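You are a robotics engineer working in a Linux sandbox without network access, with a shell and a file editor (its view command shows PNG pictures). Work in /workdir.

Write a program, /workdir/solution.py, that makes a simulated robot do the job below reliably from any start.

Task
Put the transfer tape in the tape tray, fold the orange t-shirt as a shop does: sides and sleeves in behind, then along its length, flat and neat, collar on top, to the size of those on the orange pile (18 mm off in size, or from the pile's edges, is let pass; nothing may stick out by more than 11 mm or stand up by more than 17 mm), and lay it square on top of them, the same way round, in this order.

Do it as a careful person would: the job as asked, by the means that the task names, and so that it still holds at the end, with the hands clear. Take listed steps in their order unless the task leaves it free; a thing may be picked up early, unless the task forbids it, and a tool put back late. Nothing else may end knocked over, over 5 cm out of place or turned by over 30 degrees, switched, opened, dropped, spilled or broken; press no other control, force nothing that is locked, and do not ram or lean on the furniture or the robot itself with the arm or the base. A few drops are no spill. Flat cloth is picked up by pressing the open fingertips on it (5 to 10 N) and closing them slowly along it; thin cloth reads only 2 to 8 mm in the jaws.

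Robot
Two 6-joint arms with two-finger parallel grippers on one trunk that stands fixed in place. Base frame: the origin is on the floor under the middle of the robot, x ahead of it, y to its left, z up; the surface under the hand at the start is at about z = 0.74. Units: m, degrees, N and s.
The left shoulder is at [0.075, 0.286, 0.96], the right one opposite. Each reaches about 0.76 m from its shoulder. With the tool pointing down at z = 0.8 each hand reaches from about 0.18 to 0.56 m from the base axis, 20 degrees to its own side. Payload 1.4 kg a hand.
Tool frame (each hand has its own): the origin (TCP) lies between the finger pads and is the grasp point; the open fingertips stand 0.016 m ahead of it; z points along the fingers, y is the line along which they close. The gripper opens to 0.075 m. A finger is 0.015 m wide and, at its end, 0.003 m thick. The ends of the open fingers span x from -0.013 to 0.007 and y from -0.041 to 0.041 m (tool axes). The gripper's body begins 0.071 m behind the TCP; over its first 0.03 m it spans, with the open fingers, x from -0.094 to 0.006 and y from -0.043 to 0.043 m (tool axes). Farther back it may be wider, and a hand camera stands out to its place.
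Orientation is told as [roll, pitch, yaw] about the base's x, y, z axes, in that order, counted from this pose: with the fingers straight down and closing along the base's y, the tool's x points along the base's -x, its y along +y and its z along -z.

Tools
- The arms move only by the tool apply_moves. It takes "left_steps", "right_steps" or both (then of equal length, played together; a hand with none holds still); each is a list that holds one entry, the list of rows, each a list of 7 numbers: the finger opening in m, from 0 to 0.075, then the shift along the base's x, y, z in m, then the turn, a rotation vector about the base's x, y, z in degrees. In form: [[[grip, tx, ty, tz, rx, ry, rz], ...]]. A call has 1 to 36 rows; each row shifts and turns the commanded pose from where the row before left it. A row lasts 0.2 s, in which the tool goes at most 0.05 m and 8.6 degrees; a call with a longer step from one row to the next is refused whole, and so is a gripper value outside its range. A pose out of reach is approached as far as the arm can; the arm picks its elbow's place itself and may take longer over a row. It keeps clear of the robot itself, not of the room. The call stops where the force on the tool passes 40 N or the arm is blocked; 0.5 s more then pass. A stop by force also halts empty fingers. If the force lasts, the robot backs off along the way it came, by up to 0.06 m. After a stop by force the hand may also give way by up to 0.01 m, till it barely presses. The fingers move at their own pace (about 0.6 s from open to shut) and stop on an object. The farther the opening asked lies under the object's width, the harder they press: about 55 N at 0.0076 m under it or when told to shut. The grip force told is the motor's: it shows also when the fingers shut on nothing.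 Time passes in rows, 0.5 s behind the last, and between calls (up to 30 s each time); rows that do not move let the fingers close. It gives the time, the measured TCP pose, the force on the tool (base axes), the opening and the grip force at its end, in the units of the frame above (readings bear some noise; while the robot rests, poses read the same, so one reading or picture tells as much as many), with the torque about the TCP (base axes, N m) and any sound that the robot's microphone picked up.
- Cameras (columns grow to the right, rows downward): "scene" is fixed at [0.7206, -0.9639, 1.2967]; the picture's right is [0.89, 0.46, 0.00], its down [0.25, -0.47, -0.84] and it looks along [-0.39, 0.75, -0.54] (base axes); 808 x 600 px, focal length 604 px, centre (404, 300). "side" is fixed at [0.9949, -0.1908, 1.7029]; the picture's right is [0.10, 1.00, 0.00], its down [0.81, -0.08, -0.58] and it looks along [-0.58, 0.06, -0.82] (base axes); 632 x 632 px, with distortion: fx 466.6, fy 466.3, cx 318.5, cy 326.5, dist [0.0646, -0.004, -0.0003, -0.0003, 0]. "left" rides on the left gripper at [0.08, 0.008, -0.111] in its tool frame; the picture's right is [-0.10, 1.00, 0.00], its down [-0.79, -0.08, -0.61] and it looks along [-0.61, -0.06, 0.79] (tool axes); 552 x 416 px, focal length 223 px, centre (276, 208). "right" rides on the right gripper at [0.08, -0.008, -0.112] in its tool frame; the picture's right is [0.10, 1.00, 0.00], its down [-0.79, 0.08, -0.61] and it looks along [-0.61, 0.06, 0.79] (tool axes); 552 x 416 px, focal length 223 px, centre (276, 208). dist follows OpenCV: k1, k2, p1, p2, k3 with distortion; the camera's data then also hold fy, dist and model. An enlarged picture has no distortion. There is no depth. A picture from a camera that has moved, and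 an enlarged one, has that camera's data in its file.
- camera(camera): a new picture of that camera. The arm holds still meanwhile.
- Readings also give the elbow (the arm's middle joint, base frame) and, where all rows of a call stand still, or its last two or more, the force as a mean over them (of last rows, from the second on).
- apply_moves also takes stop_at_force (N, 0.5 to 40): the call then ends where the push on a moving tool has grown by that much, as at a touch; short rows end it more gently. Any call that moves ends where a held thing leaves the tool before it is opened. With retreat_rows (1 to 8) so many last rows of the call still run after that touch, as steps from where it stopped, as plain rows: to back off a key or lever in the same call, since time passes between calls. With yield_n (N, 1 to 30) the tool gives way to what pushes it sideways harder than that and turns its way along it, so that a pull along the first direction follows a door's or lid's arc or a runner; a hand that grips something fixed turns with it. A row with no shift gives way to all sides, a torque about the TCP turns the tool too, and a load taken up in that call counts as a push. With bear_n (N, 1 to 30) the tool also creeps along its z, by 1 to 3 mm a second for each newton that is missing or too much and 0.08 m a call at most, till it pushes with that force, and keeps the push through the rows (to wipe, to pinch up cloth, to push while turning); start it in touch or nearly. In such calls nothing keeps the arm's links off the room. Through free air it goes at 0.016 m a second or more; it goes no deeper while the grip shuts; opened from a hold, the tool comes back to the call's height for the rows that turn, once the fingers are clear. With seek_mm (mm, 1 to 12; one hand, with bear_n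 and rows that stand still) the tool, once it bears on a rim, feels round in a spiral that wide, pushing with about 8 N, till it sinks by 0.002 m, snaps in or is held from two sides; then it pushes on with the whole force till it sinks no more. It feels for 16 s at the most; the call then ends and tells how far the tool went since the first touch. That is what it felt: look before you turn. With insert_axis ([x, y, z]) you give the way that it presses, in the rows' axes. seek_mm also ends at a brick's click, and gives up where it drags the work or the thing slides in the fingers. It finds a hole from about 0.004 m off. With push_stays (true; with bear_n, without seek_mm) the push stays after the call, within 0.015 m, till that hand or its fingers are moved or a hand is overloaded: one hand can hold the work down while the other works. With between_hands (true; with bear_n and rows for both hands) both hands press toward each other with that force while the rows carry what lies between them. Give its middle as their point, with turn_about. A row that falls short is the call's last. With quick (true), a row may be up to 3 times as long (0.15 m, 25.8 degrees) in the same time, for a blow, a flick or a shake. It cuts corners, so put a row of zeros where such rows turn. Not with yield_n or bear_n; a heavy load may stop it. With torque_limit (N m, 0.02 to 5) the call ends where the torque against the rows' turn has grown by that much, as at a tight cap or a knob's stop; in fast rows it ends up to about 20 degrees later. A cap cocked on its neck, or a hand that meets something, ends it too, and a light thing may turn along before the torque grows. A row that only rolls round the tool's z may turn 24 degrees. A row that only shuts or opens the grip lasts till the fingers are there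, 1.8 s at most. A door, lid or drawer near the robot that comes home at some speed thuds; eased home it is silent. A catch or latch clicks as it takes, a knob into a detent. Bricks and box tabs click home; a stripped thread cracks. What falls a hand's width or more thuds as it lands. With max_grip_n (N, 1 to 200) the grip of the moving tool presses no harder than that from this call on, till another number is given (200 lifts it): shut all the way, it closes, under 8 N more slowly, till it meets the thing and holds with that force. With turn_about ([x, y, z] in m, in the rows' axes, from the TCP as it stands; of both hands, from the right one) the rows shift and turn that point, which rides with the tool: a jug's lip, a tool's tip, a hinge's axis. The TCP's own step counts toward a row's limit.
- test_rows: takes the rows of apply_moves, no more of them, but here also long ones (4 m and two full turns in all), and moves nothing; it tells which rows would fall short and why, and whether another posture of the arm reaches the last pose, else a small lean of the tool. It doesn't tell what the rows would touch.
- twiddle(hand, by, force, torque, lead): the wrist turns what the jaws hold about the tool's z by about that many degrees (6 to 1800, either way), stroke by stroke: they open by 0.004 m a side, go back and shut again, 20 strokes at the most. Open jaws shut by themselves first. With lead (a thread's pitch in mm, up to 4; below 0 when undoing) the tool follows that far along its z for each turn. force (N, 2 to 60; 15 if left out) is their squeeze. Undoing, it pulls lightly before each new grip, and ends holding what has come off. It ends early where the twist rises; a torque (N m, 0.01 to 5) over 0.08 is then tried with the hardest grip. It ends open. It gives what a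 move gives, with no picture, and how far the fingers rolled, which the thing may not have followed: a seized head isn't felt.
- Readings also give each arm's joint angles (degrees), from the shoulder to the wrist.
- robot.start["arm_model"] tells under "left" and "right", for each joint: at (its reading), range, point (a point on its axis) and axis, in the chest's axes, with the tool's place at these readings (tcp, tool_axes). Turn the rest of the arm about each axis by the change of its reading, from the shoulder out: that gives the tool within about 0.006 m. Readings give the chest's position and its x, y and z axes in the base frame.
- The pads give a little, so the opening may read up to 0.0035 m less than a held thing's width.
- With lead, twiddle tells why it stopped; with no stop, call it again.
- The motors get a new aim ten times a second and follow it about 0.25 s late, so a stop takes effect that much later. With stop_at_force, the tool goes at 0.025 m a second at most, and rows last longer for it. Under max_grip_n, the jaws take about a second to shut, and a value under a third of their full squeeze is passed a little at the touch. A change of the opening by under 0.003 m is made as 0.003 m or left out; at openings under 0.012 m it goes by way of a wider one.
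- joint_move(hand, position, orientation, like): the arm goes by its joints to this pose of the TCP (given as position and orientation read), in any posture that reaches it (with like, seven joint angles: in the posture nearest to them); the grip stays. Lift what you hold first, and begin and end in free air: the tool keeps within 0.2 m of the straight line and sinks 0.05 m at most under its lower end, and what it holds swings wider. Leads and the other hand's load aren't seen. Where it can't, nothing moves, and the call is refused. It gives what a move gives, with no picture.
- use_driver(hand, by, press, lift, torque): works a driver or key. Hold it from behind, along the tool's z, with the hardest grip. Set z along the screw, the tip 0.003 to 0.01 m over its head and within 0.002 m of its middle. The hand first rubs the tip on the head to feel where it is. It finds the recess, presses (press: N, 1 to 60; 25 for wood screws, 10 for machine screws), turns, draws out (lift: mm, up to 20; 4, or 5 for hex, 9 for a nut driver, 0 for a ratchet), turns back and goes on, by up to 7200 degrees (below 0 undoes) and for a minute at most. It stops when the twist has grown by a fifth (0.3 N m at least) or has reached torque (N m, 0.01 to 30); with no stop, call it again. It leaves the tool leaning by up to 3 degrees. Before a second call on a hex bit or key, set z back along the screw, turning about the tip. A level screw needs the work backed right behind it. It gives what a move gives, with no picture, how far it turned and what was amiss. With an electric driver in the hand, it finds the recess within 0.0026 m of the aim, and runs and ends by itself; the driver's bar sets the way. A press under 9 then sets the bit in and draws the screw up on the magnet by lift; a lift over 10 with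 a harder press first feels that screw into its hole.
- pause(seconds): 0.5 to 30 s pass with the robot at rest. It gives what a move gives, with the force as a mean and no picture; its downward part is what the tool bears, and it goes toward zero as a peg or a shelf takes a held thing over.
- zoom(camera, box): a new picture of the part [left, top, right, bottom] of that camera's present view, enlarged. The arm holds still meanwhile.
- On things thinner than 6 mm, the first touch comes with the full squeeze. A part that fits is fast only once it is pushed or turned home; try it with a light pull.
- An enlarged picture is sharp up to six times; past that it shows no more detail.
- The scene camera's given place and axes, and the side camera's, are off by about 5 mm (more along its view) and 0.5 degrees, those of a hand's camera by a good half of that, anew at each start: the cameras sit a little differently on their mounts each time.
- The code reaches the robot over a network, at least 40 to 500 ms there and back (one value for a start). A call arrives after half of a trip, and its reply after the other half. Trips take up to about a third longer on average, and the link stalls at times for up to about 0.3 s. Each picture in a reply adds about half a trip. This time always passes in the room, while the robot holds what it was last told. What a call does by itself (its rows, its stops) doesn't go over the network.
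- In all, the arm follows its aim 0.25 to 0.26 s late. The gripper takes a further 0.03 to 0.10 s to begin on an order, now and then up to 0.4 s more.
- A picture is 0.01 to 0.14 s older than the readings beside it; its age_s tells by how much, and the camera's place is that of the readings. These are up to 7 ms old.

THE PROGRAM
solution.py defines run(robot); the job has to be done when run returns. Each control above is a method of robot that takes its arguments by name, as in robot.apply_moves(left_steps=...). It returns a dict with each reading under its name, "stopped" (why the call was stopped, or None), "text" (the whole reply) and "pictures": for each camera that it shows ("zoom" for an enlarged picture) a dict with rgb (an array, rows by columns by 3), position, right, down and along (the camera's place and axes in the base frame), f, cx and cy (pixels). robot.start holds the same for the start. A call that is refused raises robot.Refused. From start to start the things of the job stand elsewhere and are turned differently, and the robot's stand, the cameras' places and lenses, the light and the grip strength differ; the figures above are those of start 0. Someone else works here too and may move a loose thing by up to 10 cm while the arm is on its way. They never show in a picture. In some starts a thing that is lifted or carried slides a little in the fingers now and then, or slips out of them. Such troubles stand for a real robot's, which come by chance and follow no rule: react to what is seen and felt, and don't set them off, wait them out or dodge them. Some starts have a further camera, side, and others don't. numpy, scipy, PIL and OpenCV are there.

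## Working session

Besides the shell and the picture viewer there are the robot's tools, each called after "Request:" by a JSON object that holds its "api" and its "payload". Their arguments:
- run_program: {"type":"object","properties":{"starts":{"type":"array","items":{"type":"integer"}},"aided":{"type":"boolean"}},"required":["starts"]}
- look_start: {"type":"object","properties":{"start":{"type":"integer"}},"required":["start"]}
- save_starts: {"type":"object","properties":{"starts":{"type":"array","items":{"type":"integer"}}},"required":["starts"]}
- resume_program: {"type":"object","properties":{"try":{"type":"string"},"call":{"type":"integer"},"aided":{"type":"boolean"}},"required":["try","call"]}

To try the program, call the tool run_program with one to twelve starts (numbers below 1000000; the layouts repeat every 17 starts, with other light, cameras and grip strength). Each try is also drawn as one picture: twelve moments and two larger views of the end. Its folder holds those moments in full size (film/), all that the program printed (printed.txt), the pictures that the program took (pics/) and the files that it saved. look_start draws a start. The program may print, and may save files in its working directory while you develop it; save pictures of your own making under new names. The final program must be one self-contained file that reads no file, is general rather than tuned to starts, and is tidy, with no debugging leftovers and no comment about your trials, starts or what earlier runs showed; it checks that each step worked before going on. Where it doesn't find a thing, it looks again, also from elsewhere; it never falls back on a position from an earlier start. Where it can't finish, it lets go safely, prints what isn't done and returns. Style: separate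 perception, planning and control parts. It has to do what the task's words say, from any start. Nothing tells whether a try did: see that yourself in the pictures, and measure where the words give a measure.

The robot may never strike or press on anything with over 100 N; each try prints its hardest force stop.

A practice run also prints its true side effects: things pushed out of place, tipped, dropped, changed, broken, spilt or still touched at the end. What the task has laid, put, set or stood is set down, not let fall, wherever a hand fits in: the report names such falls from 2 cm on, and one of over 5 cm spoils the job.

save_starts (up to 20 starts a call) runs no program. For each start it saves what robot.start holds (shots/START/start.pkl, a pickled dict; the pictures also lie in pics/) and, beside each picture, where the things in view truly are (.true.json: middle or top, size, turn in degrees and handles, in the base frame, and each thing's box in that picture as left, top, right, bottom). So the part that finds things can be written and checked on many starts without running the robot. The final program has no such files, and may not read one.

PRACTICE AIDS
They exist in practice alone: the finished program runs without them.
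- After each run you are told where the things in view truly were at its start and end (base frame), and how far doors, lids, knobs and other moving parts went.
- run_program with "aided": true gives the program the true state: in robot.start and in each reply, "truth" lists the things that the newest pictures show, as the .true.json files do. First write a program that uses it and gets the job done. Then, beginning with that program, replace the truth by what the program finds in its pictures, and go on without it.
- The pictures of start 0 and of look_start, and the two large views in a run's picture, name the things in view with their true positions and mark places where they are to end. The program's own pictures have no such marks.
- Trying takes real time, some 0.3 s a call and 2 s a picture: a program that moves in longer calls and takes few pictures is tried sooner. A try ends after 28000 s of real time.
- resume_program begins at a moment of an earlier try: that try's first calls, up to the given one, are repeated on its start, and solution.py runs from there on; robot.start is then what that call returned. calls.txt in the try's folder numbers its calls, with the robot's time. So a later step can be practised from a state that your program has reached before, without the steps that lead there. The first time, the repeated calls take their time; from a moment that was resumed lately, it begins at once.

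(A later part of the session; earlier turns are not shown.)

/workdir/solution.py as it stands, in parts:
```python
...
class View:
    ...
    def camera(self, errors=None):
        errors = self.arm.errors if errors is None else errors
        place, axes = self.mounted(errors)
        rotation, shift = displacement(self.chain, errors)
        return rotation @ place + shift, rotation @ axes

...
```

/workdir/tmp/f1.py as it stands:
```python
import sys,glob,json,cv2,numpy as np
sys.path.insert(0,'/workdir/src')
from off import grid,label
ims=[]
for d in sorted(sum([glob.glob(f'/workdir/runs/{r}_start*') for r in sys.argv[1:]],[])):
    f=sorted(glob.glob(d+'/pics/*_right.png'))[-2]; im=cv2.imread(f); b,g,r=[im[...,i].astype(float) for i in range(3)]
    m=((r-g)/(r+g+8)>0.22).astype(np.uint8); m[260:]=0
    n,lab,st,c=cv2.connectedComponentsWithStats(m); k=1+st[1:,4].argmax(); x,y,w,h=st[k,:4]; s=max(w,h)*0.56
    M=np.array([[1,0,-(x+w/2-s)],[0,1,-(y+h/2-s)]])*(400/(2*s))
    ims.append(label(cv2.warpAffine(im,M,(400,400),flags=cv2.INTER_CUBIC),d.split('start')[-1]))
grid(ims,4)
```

Request:
{"api": "run_program", "payload": {"starts": [420,421,422,423,424,425,426,427,428,429,430,431]}}

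```text
start 420: the program ran to its end; ended at 427 s after 304 calls; force stops 0; side effects: none; picture: runs/059_start420/film.png
truly, at the start (base frame, m): transfer tape middle [0.655, -0.387, 0.75], turned 60.0 degrees; tape tray top [0.55, 0.35, 0.744], turned -90.0 degrees; orange t-shirt middle [0.466, -0.048, 0.742], its own corners (two of the hem, then the upper outer ends) [[0.723, -0.234, 0.742], [0.728, 0.13, 0.743], [0.344, 0.229, 0.743], [0.335, -0.32, 0.743]], the middle of its top edge [0.242, -0.044, 0.742], 100% lying open; folded orange t-shirt middle [0.41, -0.479, 0.771], turned -91.0 degrees; folded orange t-shirt middle [0.408, -0.489, 0.75], turned -93.0 degrees; tape tray middle [0.55, 0.35, 0.754], turned -90.0 degrees
truly, at the end (base frame, m): transfer tape middle [0.543, 0.348, 0.754], turned 149.0 degrees; tape tray top [0.55, 0.35, 0.744], turned -90.0 degrees; orange t-shirt middle [0.393, -0.48, 0.792], its own corners (two of the hem, then the upper outer ends) [[0.526, -0.451, 0.791], [0.525, -0.51, 0.792], [0.376, -0.449, 0.789], [0.393, -0.53, 0.795]], the middle of its top edge [0.504, -0.489, 0.787], 28% lying open; folded orange t-shirt middle [0.41, -0.479, 0.771], turned -91.0 degrees; folded orange t-shirt middle [0.408, -0.489, 0.75], turned -93.0 degrees; tape tray middle [0.55, 0.35, 0.754], turned -90.0 degrees
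truly, parts that move: blue mailer tuck flap turns from 90 (shut) to 0 (open) degrees: -0 at the start, -0 to -0 on the way, -0 at the end
Done: find the things.
The tape is not in the hand.
Done: put the tape in its tray.
Done: fold the first side in.
Done: fold the second side in.
Done: fold the shirt along its length.
Done: lay it on the pile.
Done: square it on the pile.

start 421: the program ran to its end; ended at 382 s after 280 calls; force stops 0; side effects: none; picture: runs/059_start421/film.png
truly, at the start (base frame, m): transfer tape middle [0.59, -0.311, 0.75], turned -2.0 degrees; tape tray top [0.55, 0.35, 0.744], turned -90.0 degrees; orange t-shirt middle [0.43, -0.042, 0.742], its own corners (two of the hem, then the upper outer ends) [[0.7, -0.209, 0.742], [0.679, 0.155, 0.743], [0.288, 0.225, 0.743], [0.319, -0.323, 0.743]], the middle of its top edge [0.206, -0.054, 0.742], 100% lying open; folded orange t-shirt middle [0.406, -0.517, 0.771], turned -87.0 degrees; folded orange t-shirt middle [0.405, -0.524, 0.75], turned -90.0 degrees; tape tray middle [0.55, 0.35, 0.754], turned -90.0 degrees
truly, at the end (base frame, m): transfer tape middle [0.545, 0.349, 0.754], turned 83.0 degrees; tape tray top [0.55, 0.35, 0.744], turned -90.0 degrees; orange t-shirt middle [0.384, -0.515, 0.794], its own corners (two of the hem, then the upper outer ends) [[0.512, -0.481, 0.798], [0.516, -0.531, 0.793], [0.377, -0.496, 0.796], [0.356, -0.527, 0.792]], the middle of its top edge [0.492, -0.505, 0.79], 28% lying open; folded orange t-shirt middle [0.406, -0.517, 0.771], turned -87.0 degrees; folded orange t-shirt middle [0.405, -0.524, 0.75], turned -90.0 degrees; tape tray middle [0.55, 0.35, 0.754], turned -90.0 degrees
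Done: find the things.
Done: put the tape in its tray.
Done: fold the first side in.
Done: fold the second side in.
Done: fold the shirt along its length.
Done: lay it on the pile.
Done: square it on the pile.

start 422: the program ran to its end; ended at 455 s after 293 calls; force stops 0; side effects: none; picture: runs/059_start422/film.png
truly, at the start (base frame, m): transfer tape middle [0.665, -0.256, 0.75], turned 87.0 degrees; tape tray top [0.5, 0.5, 0.744], turned -90.0 degrees; orange t-shirt middle [0.412, 0.091, 0.742], its own corners (two of the hem, then the upper outer ends) [[0.681, -0.076, 0.742], [0.661, 0.288, 0.743], [0.27, 0.358, 0.743], [0.301, -0.19, 0.743]], the middle of its top edge [0.188, 0.079, 0.742], 100% lying open; folded orange t-shirt middle [0.313, -0.324, 0.771], turned -67.0 degrees; folded orange t-shirt middle [0.315, -0.329, 0.75], turned -70.0 degrees; tape tray middle [0.5, 0.5, 0.754], turned -90.0 degrees
truly, at the end (base frame, m): transfer tape middle [0.492, 0.495, 0.754], turned -174.0 degrees; tape tray top [0.5, 0.5, 0.744], turned -90.0 degrees; orange t-shirt middle [0.307, -0.329, 0.792], its own corners (two of the hem, then the upper outer ends) [[0.413, -0.258, 0.797], [0.432, -0.304, 0.794], [0.292, -0.279, 0.79], [0.344, -0.371, 0.795]], the middle of its top edge [0.41, -0.283, 0.788], 27% lying open; folded orange t-shirt middle [0.313, -0.324, 0.771], turned -67.0 degrees; folded orange t-shirt middle [0.315, -0.329, 0.75], turned -70.0 degrees; tape tray middle [0.5, 0.5, 0.754], turned -90.0 degrees
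truly, parts that move: blue mailer tuck flap turns from 90 (shut) to 0 (open) degrees: -0 at the start, -0 to -0 on the way, -0 at the end
Done: find the things.
Done: put the tape in its tray.
Done: fold the first side in.
A try failed: the cloth cannot be pinched up.
Done: fold the second side in.
Done: fold the shirt along its length.
Done: lay it on the pile.
Done: square it on the pile.

start 423: the program ran to its end; ended at 407 s after 288 calls; force stops 0; side effects: none; picture: runs/059_start423/film.png
truly, at the start (base frame, m): transfer tape middle [0.636, -0.384, 0.75], turned 175.0 degrees; tape tray top [0.55, 0.35, 0.744], turned -90.0 degrees; orange t-shirt middle [0.456, -0.03, 0.742], its own corners (two of the hem, then the upper outer ends) [[0.703, -0.228, 0.742], [0.727, 0.136, 0.743], [0.347, 0.253, 0.742], [0.312, -0.295, 0.743]], the middle of its top edge [0.232, -0.015, 0.742], 100% lying open; folded orange t-shirt middle [0.402, -0.482, 0.771], turned -102.0 degrees; folded orange t-shirt middle [0.399, -0.494, 0.75], turned -104.0 degrees; tape tray middle [0.55, 0.35, 0.754], turned -90.0 degrees
truly, at the end (base frame, m): transfer tape middle [0.544, 0.348, 0.754], turned -93.0 degrees; tape tray top [0.55, 0.35, 0.744], turned -90.0 degrees; orange t-shirt middle [0.382, -0.48, 0.792], its own corners (two of the hem, then the upper outer ends) [[0.522, -0.474, 0.79], [0.505, -0.544, 0.793], [0.374, -0.436, 0.79], [0.37, -0.515, 0.794]], the middle of its top edge [0.49, -0.504, 0.788], 29% lying open; folded orange t-shirt middle [0.402, -0.482, 0.771], turned -102.0 degrees; folded orange t-shirt middle [0.399, -0.494, 0.75], turned -104.0 degrees; tape tray middle [0.55, 0.35, 0.754], turned -90.0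 degrees
truly, parts that move: blue mailer tuck flap turns from 90 (shut) to 0 (open) degrees: -0 at the start, -0 to -0 on the way, -0 at the end
Done: find the things.
Done: put the tape in its tray.
Done: fold the first side in.
Done: fold the second side in.
Done: fold the shirt along its length.
Done: lay it on the pile.
Done: square it on the pile.

start 424: the program ran to its end; ended at 385 s after 274 calls; force stops 0; side effects: none; picture: runs/059_start424/film.png
truly, at the start (base frame, m): transfer tape middle [0.552, -0.37, 0.75], turned -41.0 degrees; tape tray top [0.5, 0.35, 0.744], turned -90.0 degrees; orange t-shirt middle [0.429, -0.032, 0.742], its own corners (two of the hem, then the upper outer ends) [[0.687, -0.217, 0.742], [0.69, 0.148, 0.743], [0.305, 0.244, 0.743], [0.3, -0.305, 0.743]], the middle of its top edge [0.205, -0.03, 0.742], 100% lying open; folded orange t-shirt middle [0.287, -0.458, 0.771], turned -101.0 degrees; folded orange t-shirt middle [0.283, -0.471, 0.75], turned -104.0 degrees; tape tray middle [0.5, 0.35, 0.754], turned -90.0 degrees
truly, at the end (base frame, m): transfer tape middle [0.497, 0.348, 0.754], turned 50.0 degrees; tape tray top [0.5, 0.35, 0.744], turned -90.0 degrees; orange t-shirt middle [0.273, -0.451, 0.793], its own corners (two of the hem, then the upper outer ends) [[0.412, -0.45, 0.796], [0.398, -0.515, 0.792], [0.257, -0.432, 0.786], [0.217, -0.432, 0.794]], the middle of its top edge [0.381, -0.464, 0.791], 29% lying open; folded orange t-shirt middle [0.287, -0.458, 0.771], turned -101.0 degrees; folded orange t-shirt middle [0.283, -0.471, 0.75], turned -104.0 degrees; tape tray middle [0.5, 0.35, 0.754], turned -90.0 degrees
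Done: find the things.
Done: put the tape in its tray.
Done: fold the first side in.
Done: fold the second side in.
Done: fold the shirt along its length.
Done: lay it on the pile.
Done: square it on the pile.

start 425: the program ran to its end; ended at 399 s after 282 calls; force stops 0; side effects: none; picture: runs/059_start425/film.png
truly, at the start (base frame, m): transfer tape middle [0.602, -0.542, 0.75], turned -166.0 degrees; tape tray top [0.5, 0.3, 0.744], turned -90.0 degrees; orange t-shirt middle [0.42, -0.09, 0.742], its own corners (two of the hem, then the upper outer ends) [[0.691, -0.255, 0.742], [0.667, 0.109, 0.743], [0.276, 0.176, 0.743], [0.311, -0.372, 0.743]], the middle of its top edge [0.196, -0.104, 0.742], 100% lying open; folded orange t-shirt middle [0.277, -0.566, 0.771], turned -91.0 degrees; folded orange t-shirt middle [0.275, -0.576, 0.75], turned -94.0 degrees; tape tray middle [0.5, 0.3, 0.754], turned -90.0 degrees
truly, at the end (base frame, m): transfer tape middle [0.493, 0.297, 0.754], turned -70.0 degrees; tape tray top [0.5, 0.3, 0.744], turned -90.0 degrees; orange t-shirt middle [0.252, -0.565, 0.795], its own corners (two of the hem, then the upper outer ends) [[0.389, -0.539, 0.799], [0.39, -0.609, 0.795], [0.22, -0.529, 0.79], [0.219, -0.536, 0.8]], the middle of its top edge [0.358, -0.57, 0.787], 27% lying open; tape tray middle [0.5, 0.3, 0.754], turned -90.0 degrees; folded orange t-shirt middle [0.277, -0.567, 0.771], turned -91.0 degrees; folded orange t-shirt middle [0.275, -0.576, 0.75], turned -94.0 degrees
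Done: find the things.
Done: put the tape in its tray.
Done: fold the first side in.
Done: fold the second side in.
Done: fold the shirt along its length.
Done: lay it on the pile.
Done: square it on the pile.

start 426: the program ran to its end; ended at 513 s after 304 calls; force stops 0; side effects: none; picture: runs/059_start426/film.png
truly, at the start (base frame, m): transfer tape middle [0.598, -0.54, 0.75], turned -159.0 degrees; tape tray top [0.5, 0.35, 0.744], turned -90.0 degrees; orange t-shirt middle [0.428, -0.033, 0.742], its own corners (two of the hem, then the upper outer ends) [[0.699, -0.198, 0.742], [0.675, 0.166, 0.743], [0.283, 0.233, 0.743], [0.32, -0.315, 0.742]], the middle of its top edge [0.204, -0.047, 0.742], 100% lying open; folded orange t-shirt middle [0.317, -0.503, 0.771], turned -100.0 degrees; folded orange t-shirt middle [0.314, -0.517, 0.75], turned -103.0 degrees; tape tray middle [0.5, 0.35, 0.754], turned -90.0 degrees
truly, at the end (base frame, m): transfer tape middle [0.497, 0.35, 0.754], turned -50.0 degrees; tape tray top [0.5, 0.35, 0.744], turned -90.0 degrees; orange t-shirt middle [0.294, -0.501, 0.791], its own corners (two of the hem, then the upper outer ends) [[0.435, -0.499, 0.789], [0.426, -0.569, 0.793], [0.296, -0.453, 0.791], [0.3, -0.556, 0.795]], the middle of its top edge [0.393, -0.532, 0.787], 30% lying open; folded orange t-shirt middle [0.317, -0.503, 0.771], turned -100.0 degrees; folded orange t-shirt middle [0.314, -0.517, 0.75], turned -103.0 degrees; tape tray middle [0.5, 0.35, 0.754], turned -90.0 degrees
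truly, parts that move: blue mailer tuck flap turns from 90 (shut) to 0 (open) degrees: -0 at the start, -0 to -0 on the way, -0 at the end
Done: find the things.
Done: put the tape in its tray.
Done: fold the first side in.
Done: fold the second side in.
A try failed: the cloth cannot be pinched up.
Done: fold the shirt along its length.
Done: lay it on the pile.
Done: square it on the pile.

start 427: the program ran to its end; ended at 488 s after 315 calls; force stops 0; side effects: none; picture: runs/059_start427/film.png
truly, at the start (base frame, m): transfer tape middle [0.535, -0.489, 0.75], turned 7.0 degrees; tape tray top [0.5, 0.3, 0.744], turned -90.0 degrees; orange t-shirt middle [0.409, -0.115, 0.742], its own corners (two of the hem, then the upper outer ends) [[0.66, -0.309, 0.742], [0.677, 0.056, 0.743], [0.295, 0.165, 0.743], [0.27, -0.383, 0.743]], the middle of its top edge [0.185, -0.104, 0.742], 100% lying open; folded orange t-shirt middle [0.33, -0.535, 0.771], turned -100.0 degrees; folded orange t-shirt middle [0.327, -0.55, 0.75], turned -102.0 degrees; tape tray middle [0.5, 0.3, 0.754], turned -90.0 degrees
truly, at the end (base frame, m): transfer tape middle [0.493, 0.299, 0.754], turned 115.0 degrees; tape tray top [0.5, 0.3, 0.744], turned -90.0 degrees; orange t-shirt middle [0.308, -0.539, 0.793], its own corners (two of the hem, then the upper outer ends) [[0.446, -0.527, 0.799], [0.44, -0.594, 0.8], [0.281, -0.497, 0.791], [0.318, -0.582, 0.795]], the middle of its top edge [0.413, -0.551, 0.789], 29% lying open; folded orange t-shirt middle [0.33, -0.535, 0.771], turned -100.0 degrees; tape tray middle [0.5, 0.3, 0.754], turned -90.0 degrees; folded orange t-shirt middle [0.327, -0.549, 0.75], turned -102.0 degrees
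truly, parts that move: blue mailer tuck flap turns from 90 (shut) to 0 (open) degrees: -0 at the start, -0 to -0 on the way, -0 at the end
Done: find the things.
Done: put the tape in its tray.
Done: fold the first side in.
Done: fold the second side in.
Done: fold the shirt along its length.
Done: lay it on the pile.
Done: square it on the pile.

start 428: the program ran to its end; ended at 408 s after 298 calls; force stops 0; side effects: none; picture: runs/059_start428/film.png
truly, at the start (base frame, m): transfer tape middle [0.529, -0.421, 0.75], turned -23.0 degrees; tape tray top [0.5, 0.45, 0.744], turned -90.0 degrees; orange t-shirt middle [0.429, 0.049, 0.742], its own corners (two of the hem, then the upper outer ends) [[0.678, -0.147, 0.742], [0.698, 0.217, 0.743], [0.318, 0.331, 0.743], [0.287, -0.217, 0.743]], the middle of its top edge [0.205, 0.062, 0.742], 100% lying open; folded orange t-shirt middle [0.318, -0.399, 0.771], turned -82.0 degrees; folded orange t-shirt middle [0.32, -0.402, 0.75], turned -85.0 degrees
truly, at the end (base frame, m): transfer tape middle [0.495, 0.451, 0.754], turned 87.0 degrees; tape tray top [0.5, 0.45, 0.744], turned -90.0 degrees; orange t-shirt middle [0.301, -0.404, 0.793], its own corners (two of the hem, then the upper outer ends) [[0.426, -0.359, 0.799], [0.431, -0.414, 0.796], [0.277, -0.375, 0.795], [0.323, -0.446, 0.795]], the middle of its top edge [0.406, -0.384, 0.791], 27% lying open; folded orange t-shirt middle [0.318, -0.4, 0.771], turned -82.0 degrees; folded orange t-shirt middle [0.32, -0.402, 0.75], turned -85.0 degrees; tape tray middle [0.5, 0.45, 0.754], turned -90.0 degrees
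Done: find the things.
Done: put the tape in its tray.
Done: fold the first side in.
A try failed: the cloth cannot be pinched up.
Done: fold the second side in.
Done: fold the shirt along its length.
Done: lay it on the pile.
Done: square it on the pile.

start 429: the program ran to its end; ended at 385 s after 280 calls; force stops 0; side effects: none; picture: runs/059_start429/film.png
truly, at the start (base frame, m): transfer tape middle [0.505, -0.285, 0.75], turned -176.0 degrees; tape tray top [0.55, 0.35, 0.744], turned -90.0 degrees; orange t-shirt middle [0.415, -0.042, 0.742], its own corners (two of the hem, then the upper outer ends) [[0.678, -0.219, 0.742], [0.671, 0.145, 0.743], [0.283, 0.229, 0.743], [0.294, -0.319, 0.743]], the middle of its top edge [0.191, -0.047, 0.742], 100% lying open; tape tray middle [0.55, 0.35, 0.754], turned -90.0 degrees
truly, at the end (base frame, m): transfer tape middle [0.549, 0.346, 0.754], turned -94.0 degrees; tape tray top [0.55, 0.35, 0.744], turned -90.0 degrees; orange t-shirt middle [0.338, -0.537, 0.793], its own corners (two of the hem, then the upper outer ends) [[0.467, -0.5, 0.797], [0.476, -0.565, 0.794], [0.313, -0.513, 0.796], [0.317, -0.565, 0.794]], the middle of its top edge [0.447, -0.544, 0.787], 28% lying open; folded orange t-shirt middle [0.359, -0.536, 0.771], turned -88.0 degrees; folded orange t-shirt middle [0.357, -0.544, 0.75], turned -91.0 degrees; tape tray middle [0.55, 0.35, 0.754], turned -90.0 degrees
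Done: find the things.
Done: put the tape in its tray.
Done: fold the first side in.
Done: fold the second side in.
Done: fold the shirt along its length.
Done: lay it on the pile.
Done: square it on the pile.

start 430: the program ran to its end; ended at 386 s after 280 calls; force stops 0; side effects: none; picture: runs/059_start430/film.png
truly, at the start (base frame, m): transfer tape middle [0.646, -0.335, 0.75], turned 9.0 degrees; tape tray top [0.5, 0.45, 0.744], turned -90.0 degrees; orange t-shirt middle [0.438, 0.077, 0.742], its own corners (two of the hem, then the upper outer ends) [[0.689, -0.117, 0.742], [0.706, 0.247, 0.743], [0.324, 0.357, 0.743], [0.298, -0.191, 0.743]], the middle of its top edge [0.214, 0.088, 0.742], 100% lying open; folded orange t-shirt middle [0.313, -0.408, 0.771], turned -77.0 degrees; folded orange t-shirt middle [0.315, -0.409, 0.75], turned -80.0 degrees; tape tray middle [0.5, 0.45, 0.754], turned -90.0 degrees
truly, at the end (base frame, m): transfer tape middle [0.498, 0.452, 0.754], turned 110.0 degrees; tape tray top [0.5, 0.45, 0.744], turned -90.0 degrees; orange t-shirt middle [0.296, -0.408, 0.794], its own corners (two of the hem, then the upper outer ends) [[0.419, -0.361, 0.789], [0.429, -0.412, 0.792], [0.269, -0.396, 0.786], [0.261, -0.426, 0.79]], the middle of its top edge [0.408, -0.388, 0.787], 27% lying open; folded orange t-shirt middle [0.312, -0.408, 0.771], turned -77.0 degrees; folded orange t-shirt middle [0.315, -0.409, 0.75], turned -80.0 degrees; tape tray middle [0.5, 0.45, 0.754], turned -90.0 degrees
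truly, parts that move: blue mailer tuck flap turns from 90 (shut) to 0 (open) degrees: -0 at the start, -0 to -0 on the way, -0 at the end
Done: find the things.
Done: put the tape in its tray.
Done: fold the first side in.
Done: fold the second side in.
Done: fold the shirt along its length.
Done: lay it on the pile.
Done: square it on the pile.

start 431: the program ran to its end; ended at 388 s after 302 calls; force stops 0; side effects: none; picture: runs/059_start431/film.png
truly, at the start (base frame, m): transfer tape middle [0.664, -0.461, 0.75], turned -137.0 degrees; tape tray top [0.55, 0.3, 0.744], turned -90.0 degrees; orange t-shirt middle [0.412, -0.116, 0.742], its own corners (two of the hem, then the upper outer ends) [[0.684, -0.28, 0.742], [0.658, 0.084, 0.743], [0.266, 0.149, 0.742], [0.305, -0.398, 0.743]], the middle of its top edge [0.188, -0.131, 0.742], 100% lying open; folded orange t-shirt middle [0.391, -0.541, 0.771], turned -69.0 degrees; folded orange t-shirt middle [0.394, -0.545, 0.75], turned -72.0 degrees; tape tray middle [0.55, 0.3, 0.754], turned -90.0 degrees
truly, at the end (base frame, m): transfer tape middle [0.545, 0.3, 0.754], turned -43.0 degrees; tape tray top [0.55, 0.3, 0.744], turned -90.0 degrees; orange t-shirt middle [0.372, -0.544, 0.793], its own corners (two of the hem, then the upper outer ends) [[0.481, -0.47, 0.795], [0.513, -0.519, 0.795], [0.34, -0.508, 0.79], [0.359, -0.583, 0.794]], the middle of its top edge [0.477, -0.504, 0.787], 28% lying open; folded orange t-shirt middle [0.391, -0.541, 0.771], turned -69.0 degrees; folded orange t-shirt middle [0.394, -0.545, 0.75], turned -72.0 degrees; tape tray middle [0.55, 0.3, 0.754], turned -90.0 degrees
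Done: find the things.
Done: put the tape in its tray.
Done: fold the first side in.
Done: fold the second side in.
Done: fold the shirt along its length.
Done: lay it on the pile.
Done: square it on the pile.
```

```bash
cd /workdir; python3 tmp/f1.py 059
```

```text
(no output)
```

View /workdir/tmp/m.png

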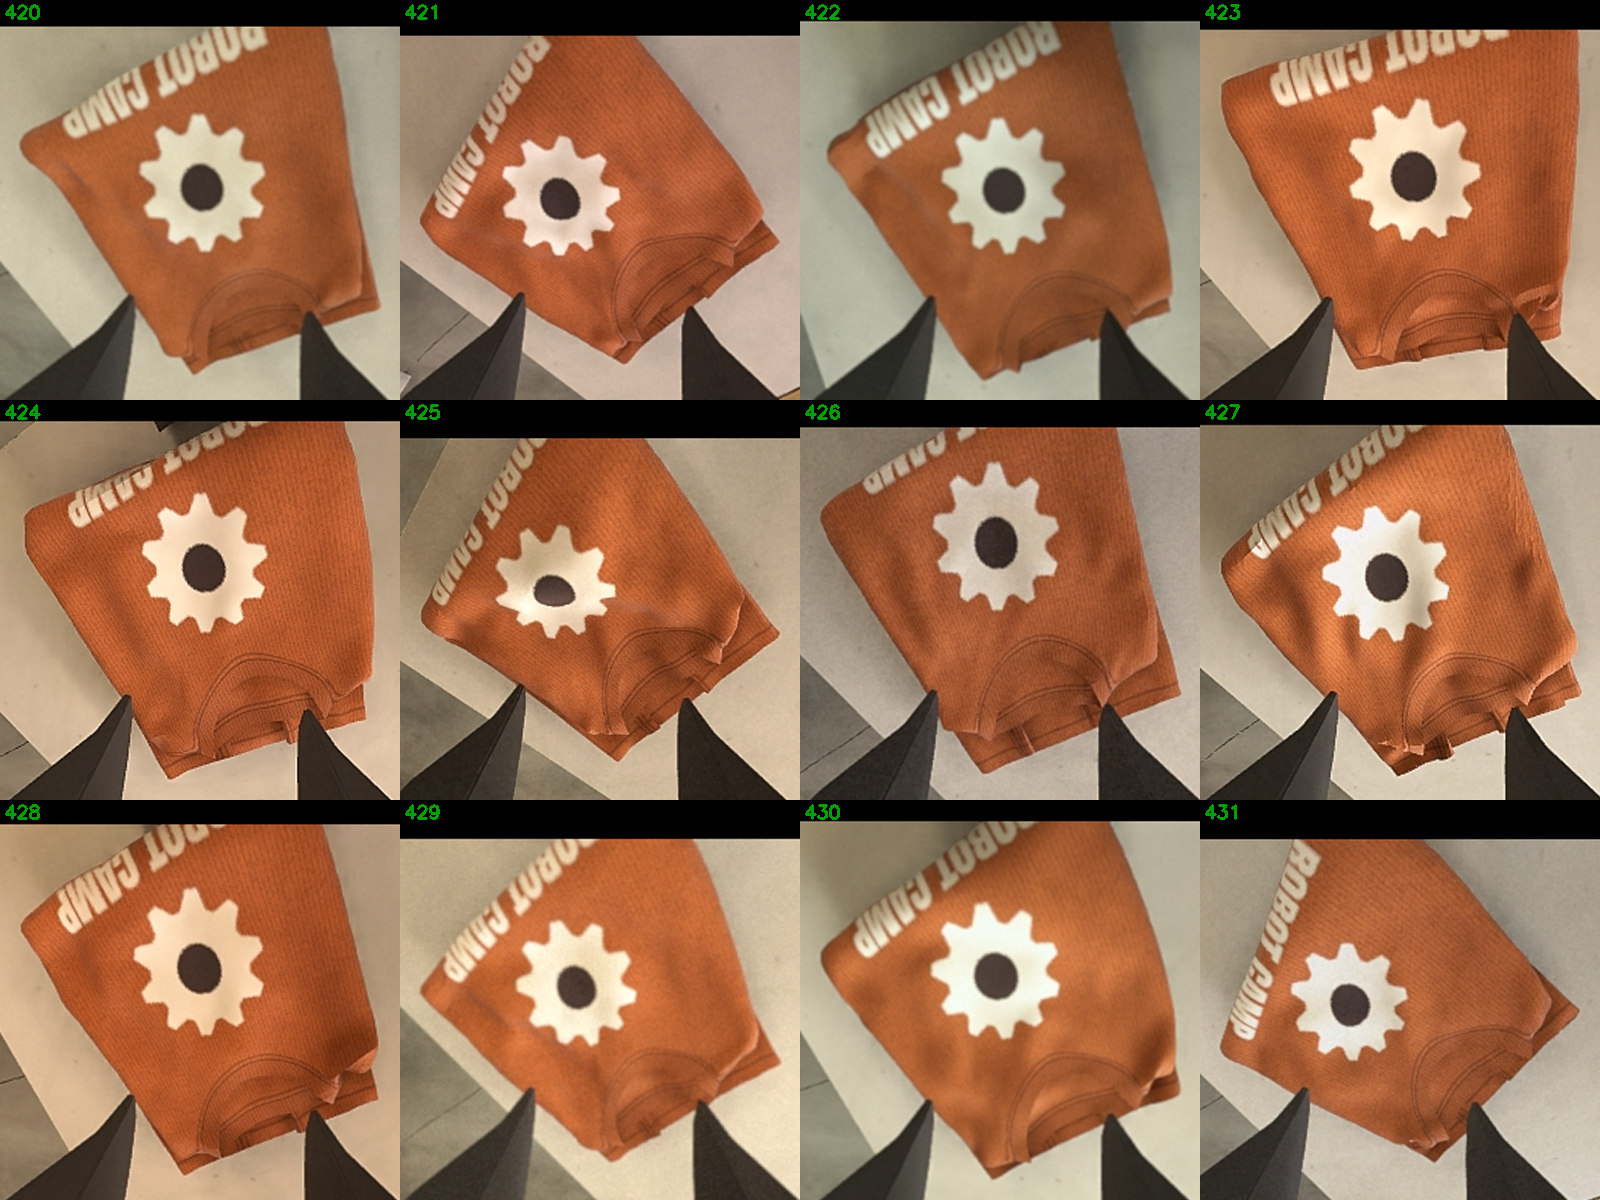

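```bash
cd /workdir; tail -2 runs/059_start420/calls.txt | cut -c1-200; ls tmp/*.py | tr '\n' ' '; ls runs | grep -vE "^0[0-4]" | sed 's/_start.*//' | uniq -c; ls -d runs/*resum* runs/*from* 2>/dev/null | tail; cat tmp/u2.py | head -40
```

```text
303 422.4 s camera
304 427.1 s apply_moves
tmp/a.py tmp/a2.py tmp/b.py tmp/c.py tmp/dr.py tmp/f1.py tmp/final.py tmp/final_055.py tmp/final_059.py tmp/p1.py tmp/prep.py tmp/show.py tmp/sol.py tmp/sol033.py tmp/sol_old.py tmp/t.py tmp/t1.py tmp/t2.py tmp/t3.py tmp/t4.py tmp/t5.py tmp/t6.py tmp/u1.py tmp/u2.py tmp/u3.py tmp/u4.py tmp/u5.py tmp/unused.py tmp/v1.py tmp/v2.py tmp/v3.py tmp/v4.py tmp/v5.py tmp/v6.py tmp/w1.py tmp/w2.py tmp/w3.py tmp/w4.py tmp/w5.py tmp/w6.py tmp/w7.py tmp/w8.py tmp/w9.py tmp/y1.py tmp/y2.py tmp/y3.py tmp/y4.py tmp/y5.py tmp/y6.py tmp/y7.py tmp/y8.py       1 050
      1 051
      1 052
      1 053
     12 054
     12 055
      4 056
      4 057
      4 058
     12 059
import sys; sys.path.insert(0,'/workdir/src')
from off import *
def stages(run):
    arms,views=load(run); L=open(f'/workdir/runs/{run}/log.txt').read()
    cp={m[0]:int(m[1]) for m in re.findall(r'CHECKPOINT (\w+) call (\d+)',L)}
    num=lambda s:[float(x) for x in re.findall(r'-?\d+\.\d*(?:e-?\d+)?',s)]
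    strips=[num(l)[:4] for l in L.split('\n') if l.startswith('strip')]; packs=[num(l)[:4] for l in L.split('\n') if l.startswith('packet')]
    return arms,views,cp,strips,packs
if __name__=='__main__':
    ims=[]
    for s in sys.argv[2:]:
        run=f'{sys.argv[1]}_start{s}'; arms,views,cp,strips,packs=stages(run)
        if 'fold_second_side' not in cp: continue
        vs=[v for v in views if v.call>cp['fold_second_side']]
        row=[ortho(vs[:4],Frame(strips[0][:2],strips[0][3]),(-0.04,0.51,-0.14,0.14),0.748,0.001) if strips else np.zeros((280,550,3),np.uint8)]
        if 'fold_in_half' in cp and packs:
            vs=[v for v in views if v.call>cp['fold_in_half']]
            row.append(ortho(vs[:3],Frame(packs[0][:2],packs[0][3]),(-0.15,0.15,-0.14,0.14),0.755,0.001))
        if 'lay_on_pile' in cp:
            st=state(run,'lay_on_pile'); vs=[v for v in views if v.call>cp['lay_on_pile']]
            row.append(ortho(vs[:3],st['pile'].frame,(-0.15,0.15,-0.14,0.14),0.795,0.001))
            row.append(ortho([v for v in vs if v.call<=cp.get('square_on_pile',9999)][-3:],st['pile'].frame,(-0.15,0.15,-0.14,0.14),0.795,0.001))
        ims.append(label(np.hstack([r[:280] for r in row]),s))
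    grid(ims,1)
```

```bash
cd /workdir; cat > tmp/probe.py <<'EOF'
import numpy as np, cv2, pickle
def run(robot):
    T = {}; P = {}
    for cam in ('scene', 'side'):
        try: r = robot.camera(camera=cam)
        except robot.Refused: continue
        P[cam] = r['pictures'][cam]
        for t in r['truth']:
            if 'centre' in t and not (t['name'].startswith('folded') and t['centre'][2] < 0.76): T[t['name']] = t
    s, p = T['orange t-shirt'], T['folded orange t-shirt']
    Z = {}
    for cam, q in P.items():
        d = np.array(p['centre']) + [0, 0, 0.02] - q['position']; z = d @ q['along']
        u = q['f'] * (d @ q['right']) / z + q['cx']; v = q['f'] * (d @ q['down']) / z + q['cy']; h = q['f'] * 0.19 / z; H, W = q['rgb'].shape[:2]
        Z[cam] = robot.zoom(camera=cam, box=[int(max(0, u - h)), int(max(0, v - h * .8)), int(min(W, u + h)), int(min(H, v + h * .8))])['pictures']['zoom']
    pickle.dump((T, Z), open('end.pkl', 'wb'))
    a = np.radians(p['yaw'] + 90); A = np.array([[np.cos(a), np.sin(a)], [-np.sin(a), np.cos(a)]])
    c = (np.array(s['corners'])[:, :2] - p['centre'][:2]) @ A.T; c = c[np.argsort(np.arctan2(*(c - c.mean(0)).T[::-1]))]
    print('corners', (1000 * c).round().astype(int).tolist(), 'top', s['top_z'], 'size', s.get('size'), 'pile', p.get('size'))
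EOF
cp tmp/probe.py solution.py; for d in runs/059_start*; do echo -n "${d##*/} $(tail -1 $d/calls.txt | cut -d' ' -f1); "; done
```

```text
059_start420 304; 059_start421 280; 059_start422 293; 059_start423 288; 059_start424 274; 059_start425 282; 059_start426 304; 059_start427 315; 059_start428 298; 059_start429 280; 059_start430 280; 059_start431 302; 
```

Request:
{"api": "resume_program", "payload": {"try": "059_start425", "call": 282, "aided": true}}

```text
start 425: the program ran to its end; ended at 400 s after 4 calls; force stops 0; side effects: none; picture: runs/060_start425/film.png
truly, at the start (base frame, m): transfer tape middle [0.602, -0.542, 0.75], turned -166.0 degrees; tape tray top [0.5, 0.3, 0.744], turned -90.0 degrees; orange t-shirt middle [0.42, -0.09, 0.742], its own corners (two of the hem, then the upper outer ends) [[0.691, -0.255, 0.742], [0.667, 0.109, 0.743], [0.276, 0.176, 0.743], [0.311, -0.372, 0.743]], the middle of its top edge [0.196, -0.104, 0.742], 100% lying open; folded orange t-shirt middle [0.277, -0.566, 0.771], turned -91.0 degrees; folded orange t-shirt middle [0.275, -0.576, 0.75], turned -94.0 degrees; tape tray middle [0.5, 0.3, 0.754], turned -90.0 degrees
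truly, at the end (base frame, m): transfer tape middle [0.493, 0.297, 0.754], turned -70.0 degrees; tape tray top [0.5, 0.3, 0.744], turned -90.0 degrees; orange t-shirt middle [0.252, -0.565, 0.795], its own corners (two of the hem, then the upper outer ends) [[0.389, -0.539, 0.799], [0.39, -0.609, 0.795], [0.22, -0.529, 0.79], [0.219, -0.536, 0.8]], the middle of its top edge [0.358, -0.57, 0.787], 27% lying open; tape tray middle [0.5, 0.3, 0.754], turned -90.0 degrees; folded orange t-shirt middle [0.277, -0.567, 0.771], turned -91.0 degrees; folded orange t-shirt middle [0.275, -0.576, 0.75], turned -94.0 degrees
corners [[-116, -99], [118, -96], [112, 109], [-130, 87]] top 0.822 size None pile [0.215, 0.244, 0.021]
```

Request:
{"api": "resume_program", "payload": {"try": "059_start420", "call": 304, "aided": true}}

```text
start 420: the program ran to its end; ended at 428 s after 4 calls; force stops 0; side effects: none; picture: runs/061_start420/film.png
truly, at the start (base frame, m): transfer tape middle [0.655, -0.387, 0.75], turned 60.0 degrees; tape tray top [0.55, 0.35, 0.744], turned -90.0 degrees; orange t-shirt middle [0.466, -0.048, 0.742], its own corners (two of the hem, then the upper outer ends) [[0.723, -0.234, 0.742], [0.728, 0.13, 0.743], [0.344, 0.229, 0.743], [0.335, -0.32, 0.743]], the middle of its top edge [0.242, -0.044, 0.742], 100% lying open; folded orange t-shirt middle [0.41, -0.479, 0.771], turned -91.0 degrees; folded orange t-shirt middle [0.408, -0.489, 0.75], turned -93.0 degrees; tape tray middle [0.55, 0.35, 0.754], turned -90.0 degrees
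truly, at the end (base frame, m): transfer tape middle [0.543, 0.348, 0.754], turned 149.0 degrees; tape tray top [0.55, 0.35, 0.744], turned -90.0 degrees; orange t-shirt middle [0.393, -0.48, 0.792], its own corners (two of the hem, then the upper outer ends) [[0.526, -0.451, 0.791], [0.525, -0.51, 0.792], [0.376, -0.449, 0.789], [0.393, -0.53, 0.795]], the middle of its top edge [0.504, -0.489, 0.787], 28% lying open; folded orange t-shirt middle [0.41, -0.479, 0.771], turned -91.0 degrees; folded orange t-shirt middle [0.408, -0.489, 0.75], turned -93.0 degrees; tape tray middle [0.55, 0.35, 0.754], turned -90.0 degrees
truly, parts that move: blue mailer tuck flap turns from 90 (shut) to 0 (open) degrees: -0 at the start, -0 to -0 on the way, -0 at the end
corners [[-112, -108], [124, -88], [114, 113], [-124, 92]] top 0.817 size None pile [0.215, 0.244, 0.021]
```

Request:
{"api": "resume_program", "payload": {"try": "059_start421", "call": 280, "aided": true}}

```text
start 421: the program ran to its end; ended at 383 s after 4 calls; force stops 0; side effects: none; picture: runs/062_start421/film.png
truly, at the start (base frame, m): transfer tape middle [0.59, -0.311, 0.75], turned -2.0 degrees; tape tray top [0.55, 0.35, 0.744], turned -90.0 degrees; orange t-shirt middle [0.43, -0.042, 0.742], its own corners (two of the hem, then the upper outer ends) [[0.7, -0.209, 0.742], [0.679, 0.155, 0.743], [0.288, 0.225, 0.743], [0.319, -0.323, 0.743]], the middle of its top edge [0.206, -0.054, 0.742], 100% lying open; folded orange t-shirt middle [0.406, -0.517, 0.771], turned -87.0 degrees; folded orange t-shirt middle [0.405, -0.524, 0.75], turned -90.0 degrees; tape tray middle [0.55, 0.35, 0.754], turned -90.0 degrees
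truly, at the end (base frame, m): transfer tape middle [0.545, 0.349, 0.754], turned 83.0 degrees; tape tray top [0.55, 0.35, 0.744], turned -90.0 degrees; orange t-shirt middle [0.384, -0.515, 0.794], its own corners (two of the hem, then the upper outer ends) [[0.512, -0.481, 0.798], [0.516, -0.531, 0.793], [0.377, -0.496, 0.796], [0.356, -0.527, 0.792]], the middle of its top edge [0.492, -0.505, 0.79], 28% lying open; folded orange t-shirt middle [0.406, -0.517, 0.771], turned -87.0 degrees; folded orange t-shirt middle [0.405, -0.524, 0.75], turned -90.0 degrees; tape tray middle [0.55, 0.35, 0.754], turned -90.0 degrees
corners [[-114, -102], [118, -88], [109, 105], [-124, 92]] top 0.821 size None pile [0.215, 0.244, 0.021]
```

Request:
{"api": "resume_program", "payload": {"try": "059_start422", "call": 293, "aided": true}}

```text
start 422: the program ran to its end; ended at 456 s after 4 calls; force stops 0; side effects: none; picture: runs/063_start422/film.png
truly, at the start (base frame, m): transfer tape middle [0.665, -0.256, 0.75], turned 87.0 degrees; tape tray top [0.5, 0.5, 0.744], turned -90.0 degrees; orange t-shirt middle [0.412, 0.091, 0.742], its own corners (two of the hem, then the upper outer ends) [[0.681, -0.076, 0.742], [0.661, 0.288, 0.743], [0.27, 0.358, 0.743], [0.301, -0.19, 0.743]], the middle of its top edge [0.188, 0.079, 0.742], 100% lying open; folded orange t-shirt middle [0.313, -0.324, 0.771], turned -67.0 degrees; folded orange t-shirt middle [0.315, -0.329, 0.75], turned -70.0 degrees; tape tray middle [0.5, 0.5, 0.754], turned -90.0 degrees
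truly, at the end (base frame, m): transfer tape middle [0.492, 0.495, 0.754], turned -174.0 degrees; tape tray top [0.5, 0.5, 0.744], turned -90.0 degrees; orange t-shirt middle [0.307, -0.329, 0.792], its own corners (two of the hem, then the upper outer ends) [[0.413, -0.258, 0.797], [0.432, -0.304, 0.794], [0.292, -0.279, 0.79], [0.344, -0.371, 0.795]], the middle of its top edge [0.41, -0.283, 0.788], 27% lying open; folded orange t-shirt middle [0.313, -0.324, 0.771], turned -67.0 degrees; folded orange t-shirt middle [0.315, -0.329, 0.75], turned -70.0 degrees; tape tray middle [0.5, 0.5, 0.754], turned -90.0 degrees
truly, parts that move: blue mailer tuck flap turns from 90 (shut) to 0 (open) degrees: -0 at the start, -0 to -0 on the way, -0 at the end
corners [[-106, -103], [123, -97], [117, 97], [-115, 90]] top 0.814 size None pile [0.215, 0.244, 0.021]
```

Request:
{"api": "resume_program", "payload": {"try": "059_start423", "call": 288, "aided": true}}

```text
start 423: the program ran to its end; ended at 408 s after 4 calls; force stops 0; side effects: none; picture: runs/064_start423/film.png
truly, at the start (base frame, m): transfer tape middle [0.636, -0.384, 0.75], turned 175.0 degrees; tape tray top [0.55, 0.35, 0.744], turned -90.0 degrees; orange t-shirt middle [0.456, -0.03, 0.742], its own corners (two of the hem, then the upper outer ends) [[0.703, -0.228, 0.742], [0.727, 0.136, 0.743], [0.347, 0.253, 0.742], [0.312, -0.295, 0.743]], the middle of its top edge [0.232, -0.015, 0.742], 100% lying open; folded orange t-shirt middle [0.402, -0.482, 0.771], turned -102.0 degrees; folded orange t-shirt middle [0.399, -0.494, 0.75], turned -104.0 degrees; tape tray middle [0.55, 0.35, 0.754], turned -90.0 degrees
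truly, at the end (base frame, m): transfer tape middle [0.544, 0.348, 0.754], turned -93.0 degrees; tape tray top [0.55, 0.35, 0.744], turned -90.0 degrees; orange t-shirt middle [0.382, -0.48, 0.792], its own corners (two of the hem, then the upper outer ends) [[0.522, -0.474, 0.79], [0.505, -0.544, 0.793], [0.374, -0.436, 0.79], [0.37, -0.515, 0.794]], the middle of its top edge [0.49, -0.504, 0.788], 29% lying open; folded orange t-shirt middle [0.402, -0.482, 0.771], turned -102.0 degrees; folded orange t-shirt middle [0.399, -0.494, 0.75], turned -104.0 degrees; tape tray middle [0.55, 0.35, 0.754], turned -90.0 degrees
truly, parts that move: blue mailer tuck flap turns from 90 (shut) to 0 (open) degrees: -0 at the start, -0 to -0 on the way, -0 at the end
corners [[-116, -114], [118, -103], [113, 109], [-125, 95]] top 0.813 size None pile [0.215, 0.244, 0.021]
```

Request:
{"api": "resume_program", "payload": {"try": "059_start424", "call": 274, "aided": true}}

```text
start 424: the program ran to its end; ended at 385 s after 4 calls; force stops 0; side effects: none; picture: runs/065_start424/film.png
truly, at the start (base frame, m): transfer tape middle [0.552, -0.37, 0.75], turned -41.0 degrees; tape tray top [0.5, 0.35, 0.744], turned -90.0 degrees; orange t-shirt middle [0.429, -0.032, 0.742], its own corners (two of the hem, then the upper outer ends) [[0.687, -0.217, 0.742], [0.69, 0.148, 0.743], [0.305, 0.244, 0.743], [0.3, -0.305, 0.743]], the middle of its top edge [0.205, -0.03, 0.742], 100% lying open; folded orange t-shirt middle [0.287, -0.458, 0.771], turned -101.0 degrees; folded orange t-shirt middle [0.283, -0.471, 0.75], turned -104.0 degrees; tape tray middle [0.5, 0.35, 0.754], turned -90.0 degrees
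truly, at the end (base frame, m): transfer tape middle [0.497, 0.348, 0.754], turned 50.0 degrees; tape tray top [0.5, 0.35, 0.744], turned -90.0 degrees; orange t-shirt middle [0.273, -0.451, 0.793], its own corners (two of the hem, then the upper outer ends) [[0.412, -0.45, 0.796], [0.398, -0.515, 0.792], [0.257, -0.432, 0.786], [0.217, -0.432, 0.794]], the middle of its top edge [0.381, -0.464, 0.791], 29% lying open; folded orange t-shirt middle [0.287, -0.458, 0.771], turned -101.0 degrees; folded orange t-shirt middle [0.283, -0.471, 0.75], turned -104.0 degrees; tape tray middle [0.5, 0.35, 0.754], turned -90.0 degrees
corners [[-107, -108], [125, -96], [122, 105], [-119, 95]] top 0.82 size None pile [0.215, 0.244, 0.021]
```

Request:
{"api": "resume_program", "payload": {"try": "059_start426", "call": 304, "aided": true}}

```text
start 426: the program ran to its end; ended at 515 s after 4 calls; force stops 0; side effects: none; picture: runs/066_start426/film.png
truly, at the start (base frame, m): transfer tape middle [0.598, -0.54, 0.75], turned -159.0 degrees; tape tray top [0.5, 0.35, 0.744], turned -90.0 degrees; orange t-shirt middle [0.428, -0.033, 0.742], its own corners (two of the hem, then the upper outer ends) [[0.699, -0.198, 0.742], [0.675, 0.166, 0.743], [0.283, 0.233, 0.743], [0.32, -0.315, 0.742]], the middle of its top edge [0.204, -0.047, 0.742], 100% lying open; folded orange t-shirt middle [0.317, -0.503, 0.771], turned -100.0 degrees; folded orange t-shirt middle [0.314, -0.517, 0.75], turned -103.0 degrees; tape tray middle [0.5, 0.35, 0.754], turned -90.0 degrees
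truly, at the end (base frame, m): transfer tape middle [0.497, 0.35, 0.754], turned -50.0 degrees; tape tray top [0.5, 0.35, 0.744], turned -90.0 degrees; orange t-shirt middle [0.294, -0.501, 0.791], its own corners (two of the hem, then the upper outer ends) [[0.435, -0.499, 0.789], [0.426, -0.569, 0.793], [0.296, -0.453, 0.791], [0.3, -0.556, 0.795]], the middle of its top edge [0.393, -0.532, 0.787], 30% lying open; folded orange t-shirt middle [0.317, -0.503, 0.771], turned -100.0 degrees; folded orange t-shirt middle [0.314, -0.517, 0.75], turned -103.0 degrees; tape tray middle [0.5, 0.35, 0.754], turned -90.0 degrees
truly, parts that move: blue mailer tuck flap turns from 90 (shut) to 0 (open) degrees: -0 at the start, -0 to -0 on the way, -0 at the end
corners [[-125, -100], [122, -99], [116, 111], [-131, 97]] top 0.816 size None pile [0.215, 0.244, 0.021]
```

Request:
{"api": "resume_program", "payload": {"try": "059_start427", "call": 315, "aided": true}}

```text
start 427: the program ran to its end; ended at 490 s after 4 calls; force stops 0; side effects: none; picture: runs/067_start427/film.png
truly, at the start (base frame, m): transfer tape middle [0.535, -0.489, 0.75], turned 7.0 degrees; tape tray top [0.5, 0.3, 0.744], turned -90.0 degrees; orange t-shirt middle [0.409, -0.115, 0.742], its own corners (two of the hem, then the upper outer ends) [[0.66, -0.309, 0.742], [0.677, 0.056, 0.743], [0.295, 0.165, 0.743], [0.27, -0.383, 0.743]], the middle of its top edge [0.185, -0.104, 0.742], 100% lying open; folded orange t-shirt middle [0.33, -0.535, 0.771], turned -100.0 degrees; folded orange t-shirt middle [0.327, -0.55, 0.75], turned -102.0 degrees; tape tray middle [0.5, 0.3, 0.754], turned -90.0 degrees
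truly, at the end (base frame, m): transfer tape middle [0.493, 0.299, 0.754], turned 115.0 degrees; tape tray top [0.5, 0.3, 0.744], turned -90.0 degrees; orange t-shirt middle [0.308, -0.539, 0.793], its own corners (two of the hem, then the upper outer ends) [[0.446, -0.527, 0.799], [0.44, -0.594, 0.8], [0.281, -0.497, 0.791], [0.318, -0.582, 0.795]], the middle of its top edge [0.413, -0.551, 0.789], 29% lying open; folded orange t-shirt middle [0.33, -0.535, 0.771], turned -100.0 degrees; tape tray middle [0.5, 0.3, 0.754], turned -90.0 degrees; folded orange t-shirt middle [0.327, -0.549, 0.75], turned -102.0 degrees
truly, parts that move: blue mailer tuck flap turns from 90 (shut) to 0 (open) degrees: -0 at the start, -0 to -0 on the way, -0 at the end
corners [[-116, -114], [123, -94], [106, 105], [-133, 75]] top 0.82 size None pile [0.215, 0.244, 0.021]
```

Request:
{"api": "resume_program", "payload": {"try": "059_start428", "call": 298, "aided": true}}

```text
start 428: the program ran to its end; ended at 408 s after 4 calls; force stops 0; side effects: none; picture: runs/068_start428/film.png
truly, at the start (base frame, m): transfer tape middle [0.529, -0.421, 0.75], turned -23.0 degrees; tape tray top [0.5, 0.45, 0.744], turned -90.0 degrees; orange t-shirt middle [0.429, 0.049, 0.742], its own corners (two of the hem, then the upper outer ends) [[0.678, -0.147, 0.742], [0.698, 0.217, 0.743], [0.318, 0.331, 0.743], [0.287, -0.217, 0.743]], the middle of its top edge [0.205, 0.062, 0.742], 100% lying open; folded orange t-shirt middle [0.318, -0.399, 0.771], turned -82.0 degrees; folded orange t-shirt middle [0.32, -0.402, 0.75], turned -85.0 degrees
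truly, at the end (base frame, m): transfer tape middle [0.495, 0.451, 0.754], turned 87.0 degrees; tape tray top [0.5, 0.45, 0.744], turned -90.0 degrees; orange t-shirt middle [0.301, -0.404, 0.793], its own corners (two of the hem, then the upper outer ends) [[0.426, -0.359, 0.799], [0.431, -0.414, 0.796], [0.277, -0.375, 0.795], [0.323, -0.446, 0.795]], the middle of its top edge [0.406, -0.384, 0.791], 27% lying open; folded orange t-shirt middle [0.318, -0.4, 0.771], turned -82.0 degrees; folded orange t-shirt middle [0.32, -0.402, 0.75], turned -85.0 degrees; tape tray middle [0.5, 0.45, 0.754], turned -90.0 degrees
corners [[-113, -103], [116, -97], [111, 99], [-120, 92]] top 0.818 size None pile [0.215, 0.244, 0.021]
```

Request:
{"api": "resume_program", "payload": {"try": "059_start429", "call": 280, "aided": true}}

```text
start 429: the program ran to its end; ended at 385 s after 4 calls; force stops 0; side effects: none; picture: runs/069_start429/film.png
truly, at the start (base frame, m): transfer tape middle [0.505, -0.285, 0.75], turned -176.0 degrees; tape tray top [0.55, 0.35, 0.744], turned -90.0 degrees; orange t-shirt middle [0.415, -0.042, 0.742], its own corners (two of the hem, then the upper outer ends) [[0.678, -0.219, 0.742], [0.671, 0.145, 0.743], [0.283, 0.229, 0.743], [0.294, -0.319, 0.743]], the middle of its top edge [0.191, -0.047, 0.742], 100% lying open; tape tray middle [0.55, 0.35, 0.754], turned -90.0 degrees
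truly, at the end (base frame, m): transfer tape middle [0.549, 0.346, 0.754], turned -94.0 degrees; tape tray top [0.55, 0.35, 0.744], turned -90.0 degrees; orange t-shirt middle [0.338, -0.537, 0.793], its own corners (two of the hem, then the upper outer ends) [[0.467, -0.5, 0.797], [0.476, -0.565, 0.794], [0.313, -0.513, 0.796], [0.317, -0.565, 0.794]], the middle of its top edge [0.447, -0.544, 0.787], 28% lying open; folded orange t-shirt middle [0.359, -0.536, 0.771], turned -88.0 degrees; folded orange t-shirt middle [0.357, -0.544, 0.75], turned -91.0 degrees; tape tray middle [0.55, 0.35, 0.754], turned -90.0 degrees
corners [[-118, -107], [120, -95], [110, 107], [-115, 95]] top 0.82 size None pile [0.215, 0.244, 0.021]
```

Request:
{"api": "resume_program", "payload": {"try": "059_start430", "call": 280, "aided": true}}

```text
start 430: the program ran to its end; ended at 387 s after 4 calls; force stops 0; side effects: none; picture: runs/070_start430/film.png
truly, at the start (base frame, m): transfer tape middle [0.646, -0.335, 0.75], turned 9.0 degrees; tape tray top [0.5, 0.45, 0.744], turned -90.0 degrees; orange t-shirt middle [0.438, 0.077, 0.742], its own corners (two of the hem, then the upper outer ends) [[0.689, -0.117, 0.742], [0.706, 0.247, 0.743], [0.324, 0.357, 0.743], [0.298, -0.191, 0.743]], the middle of its top edge [0.214, 0.088, 0.742], 100% lying open; folded orange t-shirt middle [0.313, -0.408, 0.771], turned -77.0 degrees; folded orange t-shirt middle [0.315, -0.409, 0.75], turned -80.0 degrees; tape tray middle [0.5, 0.45, 0.754], turned -90.0 degrees
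truly, at the end (base frame, m): transfer tape middle [0.498, 0.452, 0.754], turned 110.0 degrees; tape tray top [0.5, 0.45, 0.744], turned -90.0 degrees; orange t-shirt middle [0.296, -0.408, 0.794], its own corners (two of the hem, then the upper outer ends) [[0.419, -0.361, 0.789], [0.429, -0.412, 0.792], [0.269, -0.396, 0.786], [0.261, -0.426, 0.79]], the middle of its top edge [0.408, -0.388, 0.787], 27% lying open; folded orange t-shirt middle [0.312, -0.408, 0.771], turned -77.0 degrees; folded orange t-shirt middle [0.315, -0.409, 0.75], turned -80.0 degrees; tape tray middle [0.5, 0.45, 0.754], turned -90.0 degrees
truly, parts that move: blue mailer tuck flap turns from 90 (shut) to 0 (open) degrees: -0 at the start, -0 to -0 on the way, -0 at the end
corners [[-116, -98], [115, -97], [121, 96], [-118, 100]] top 0.819 size None pile [0.215, 0.244, 0.021]
```

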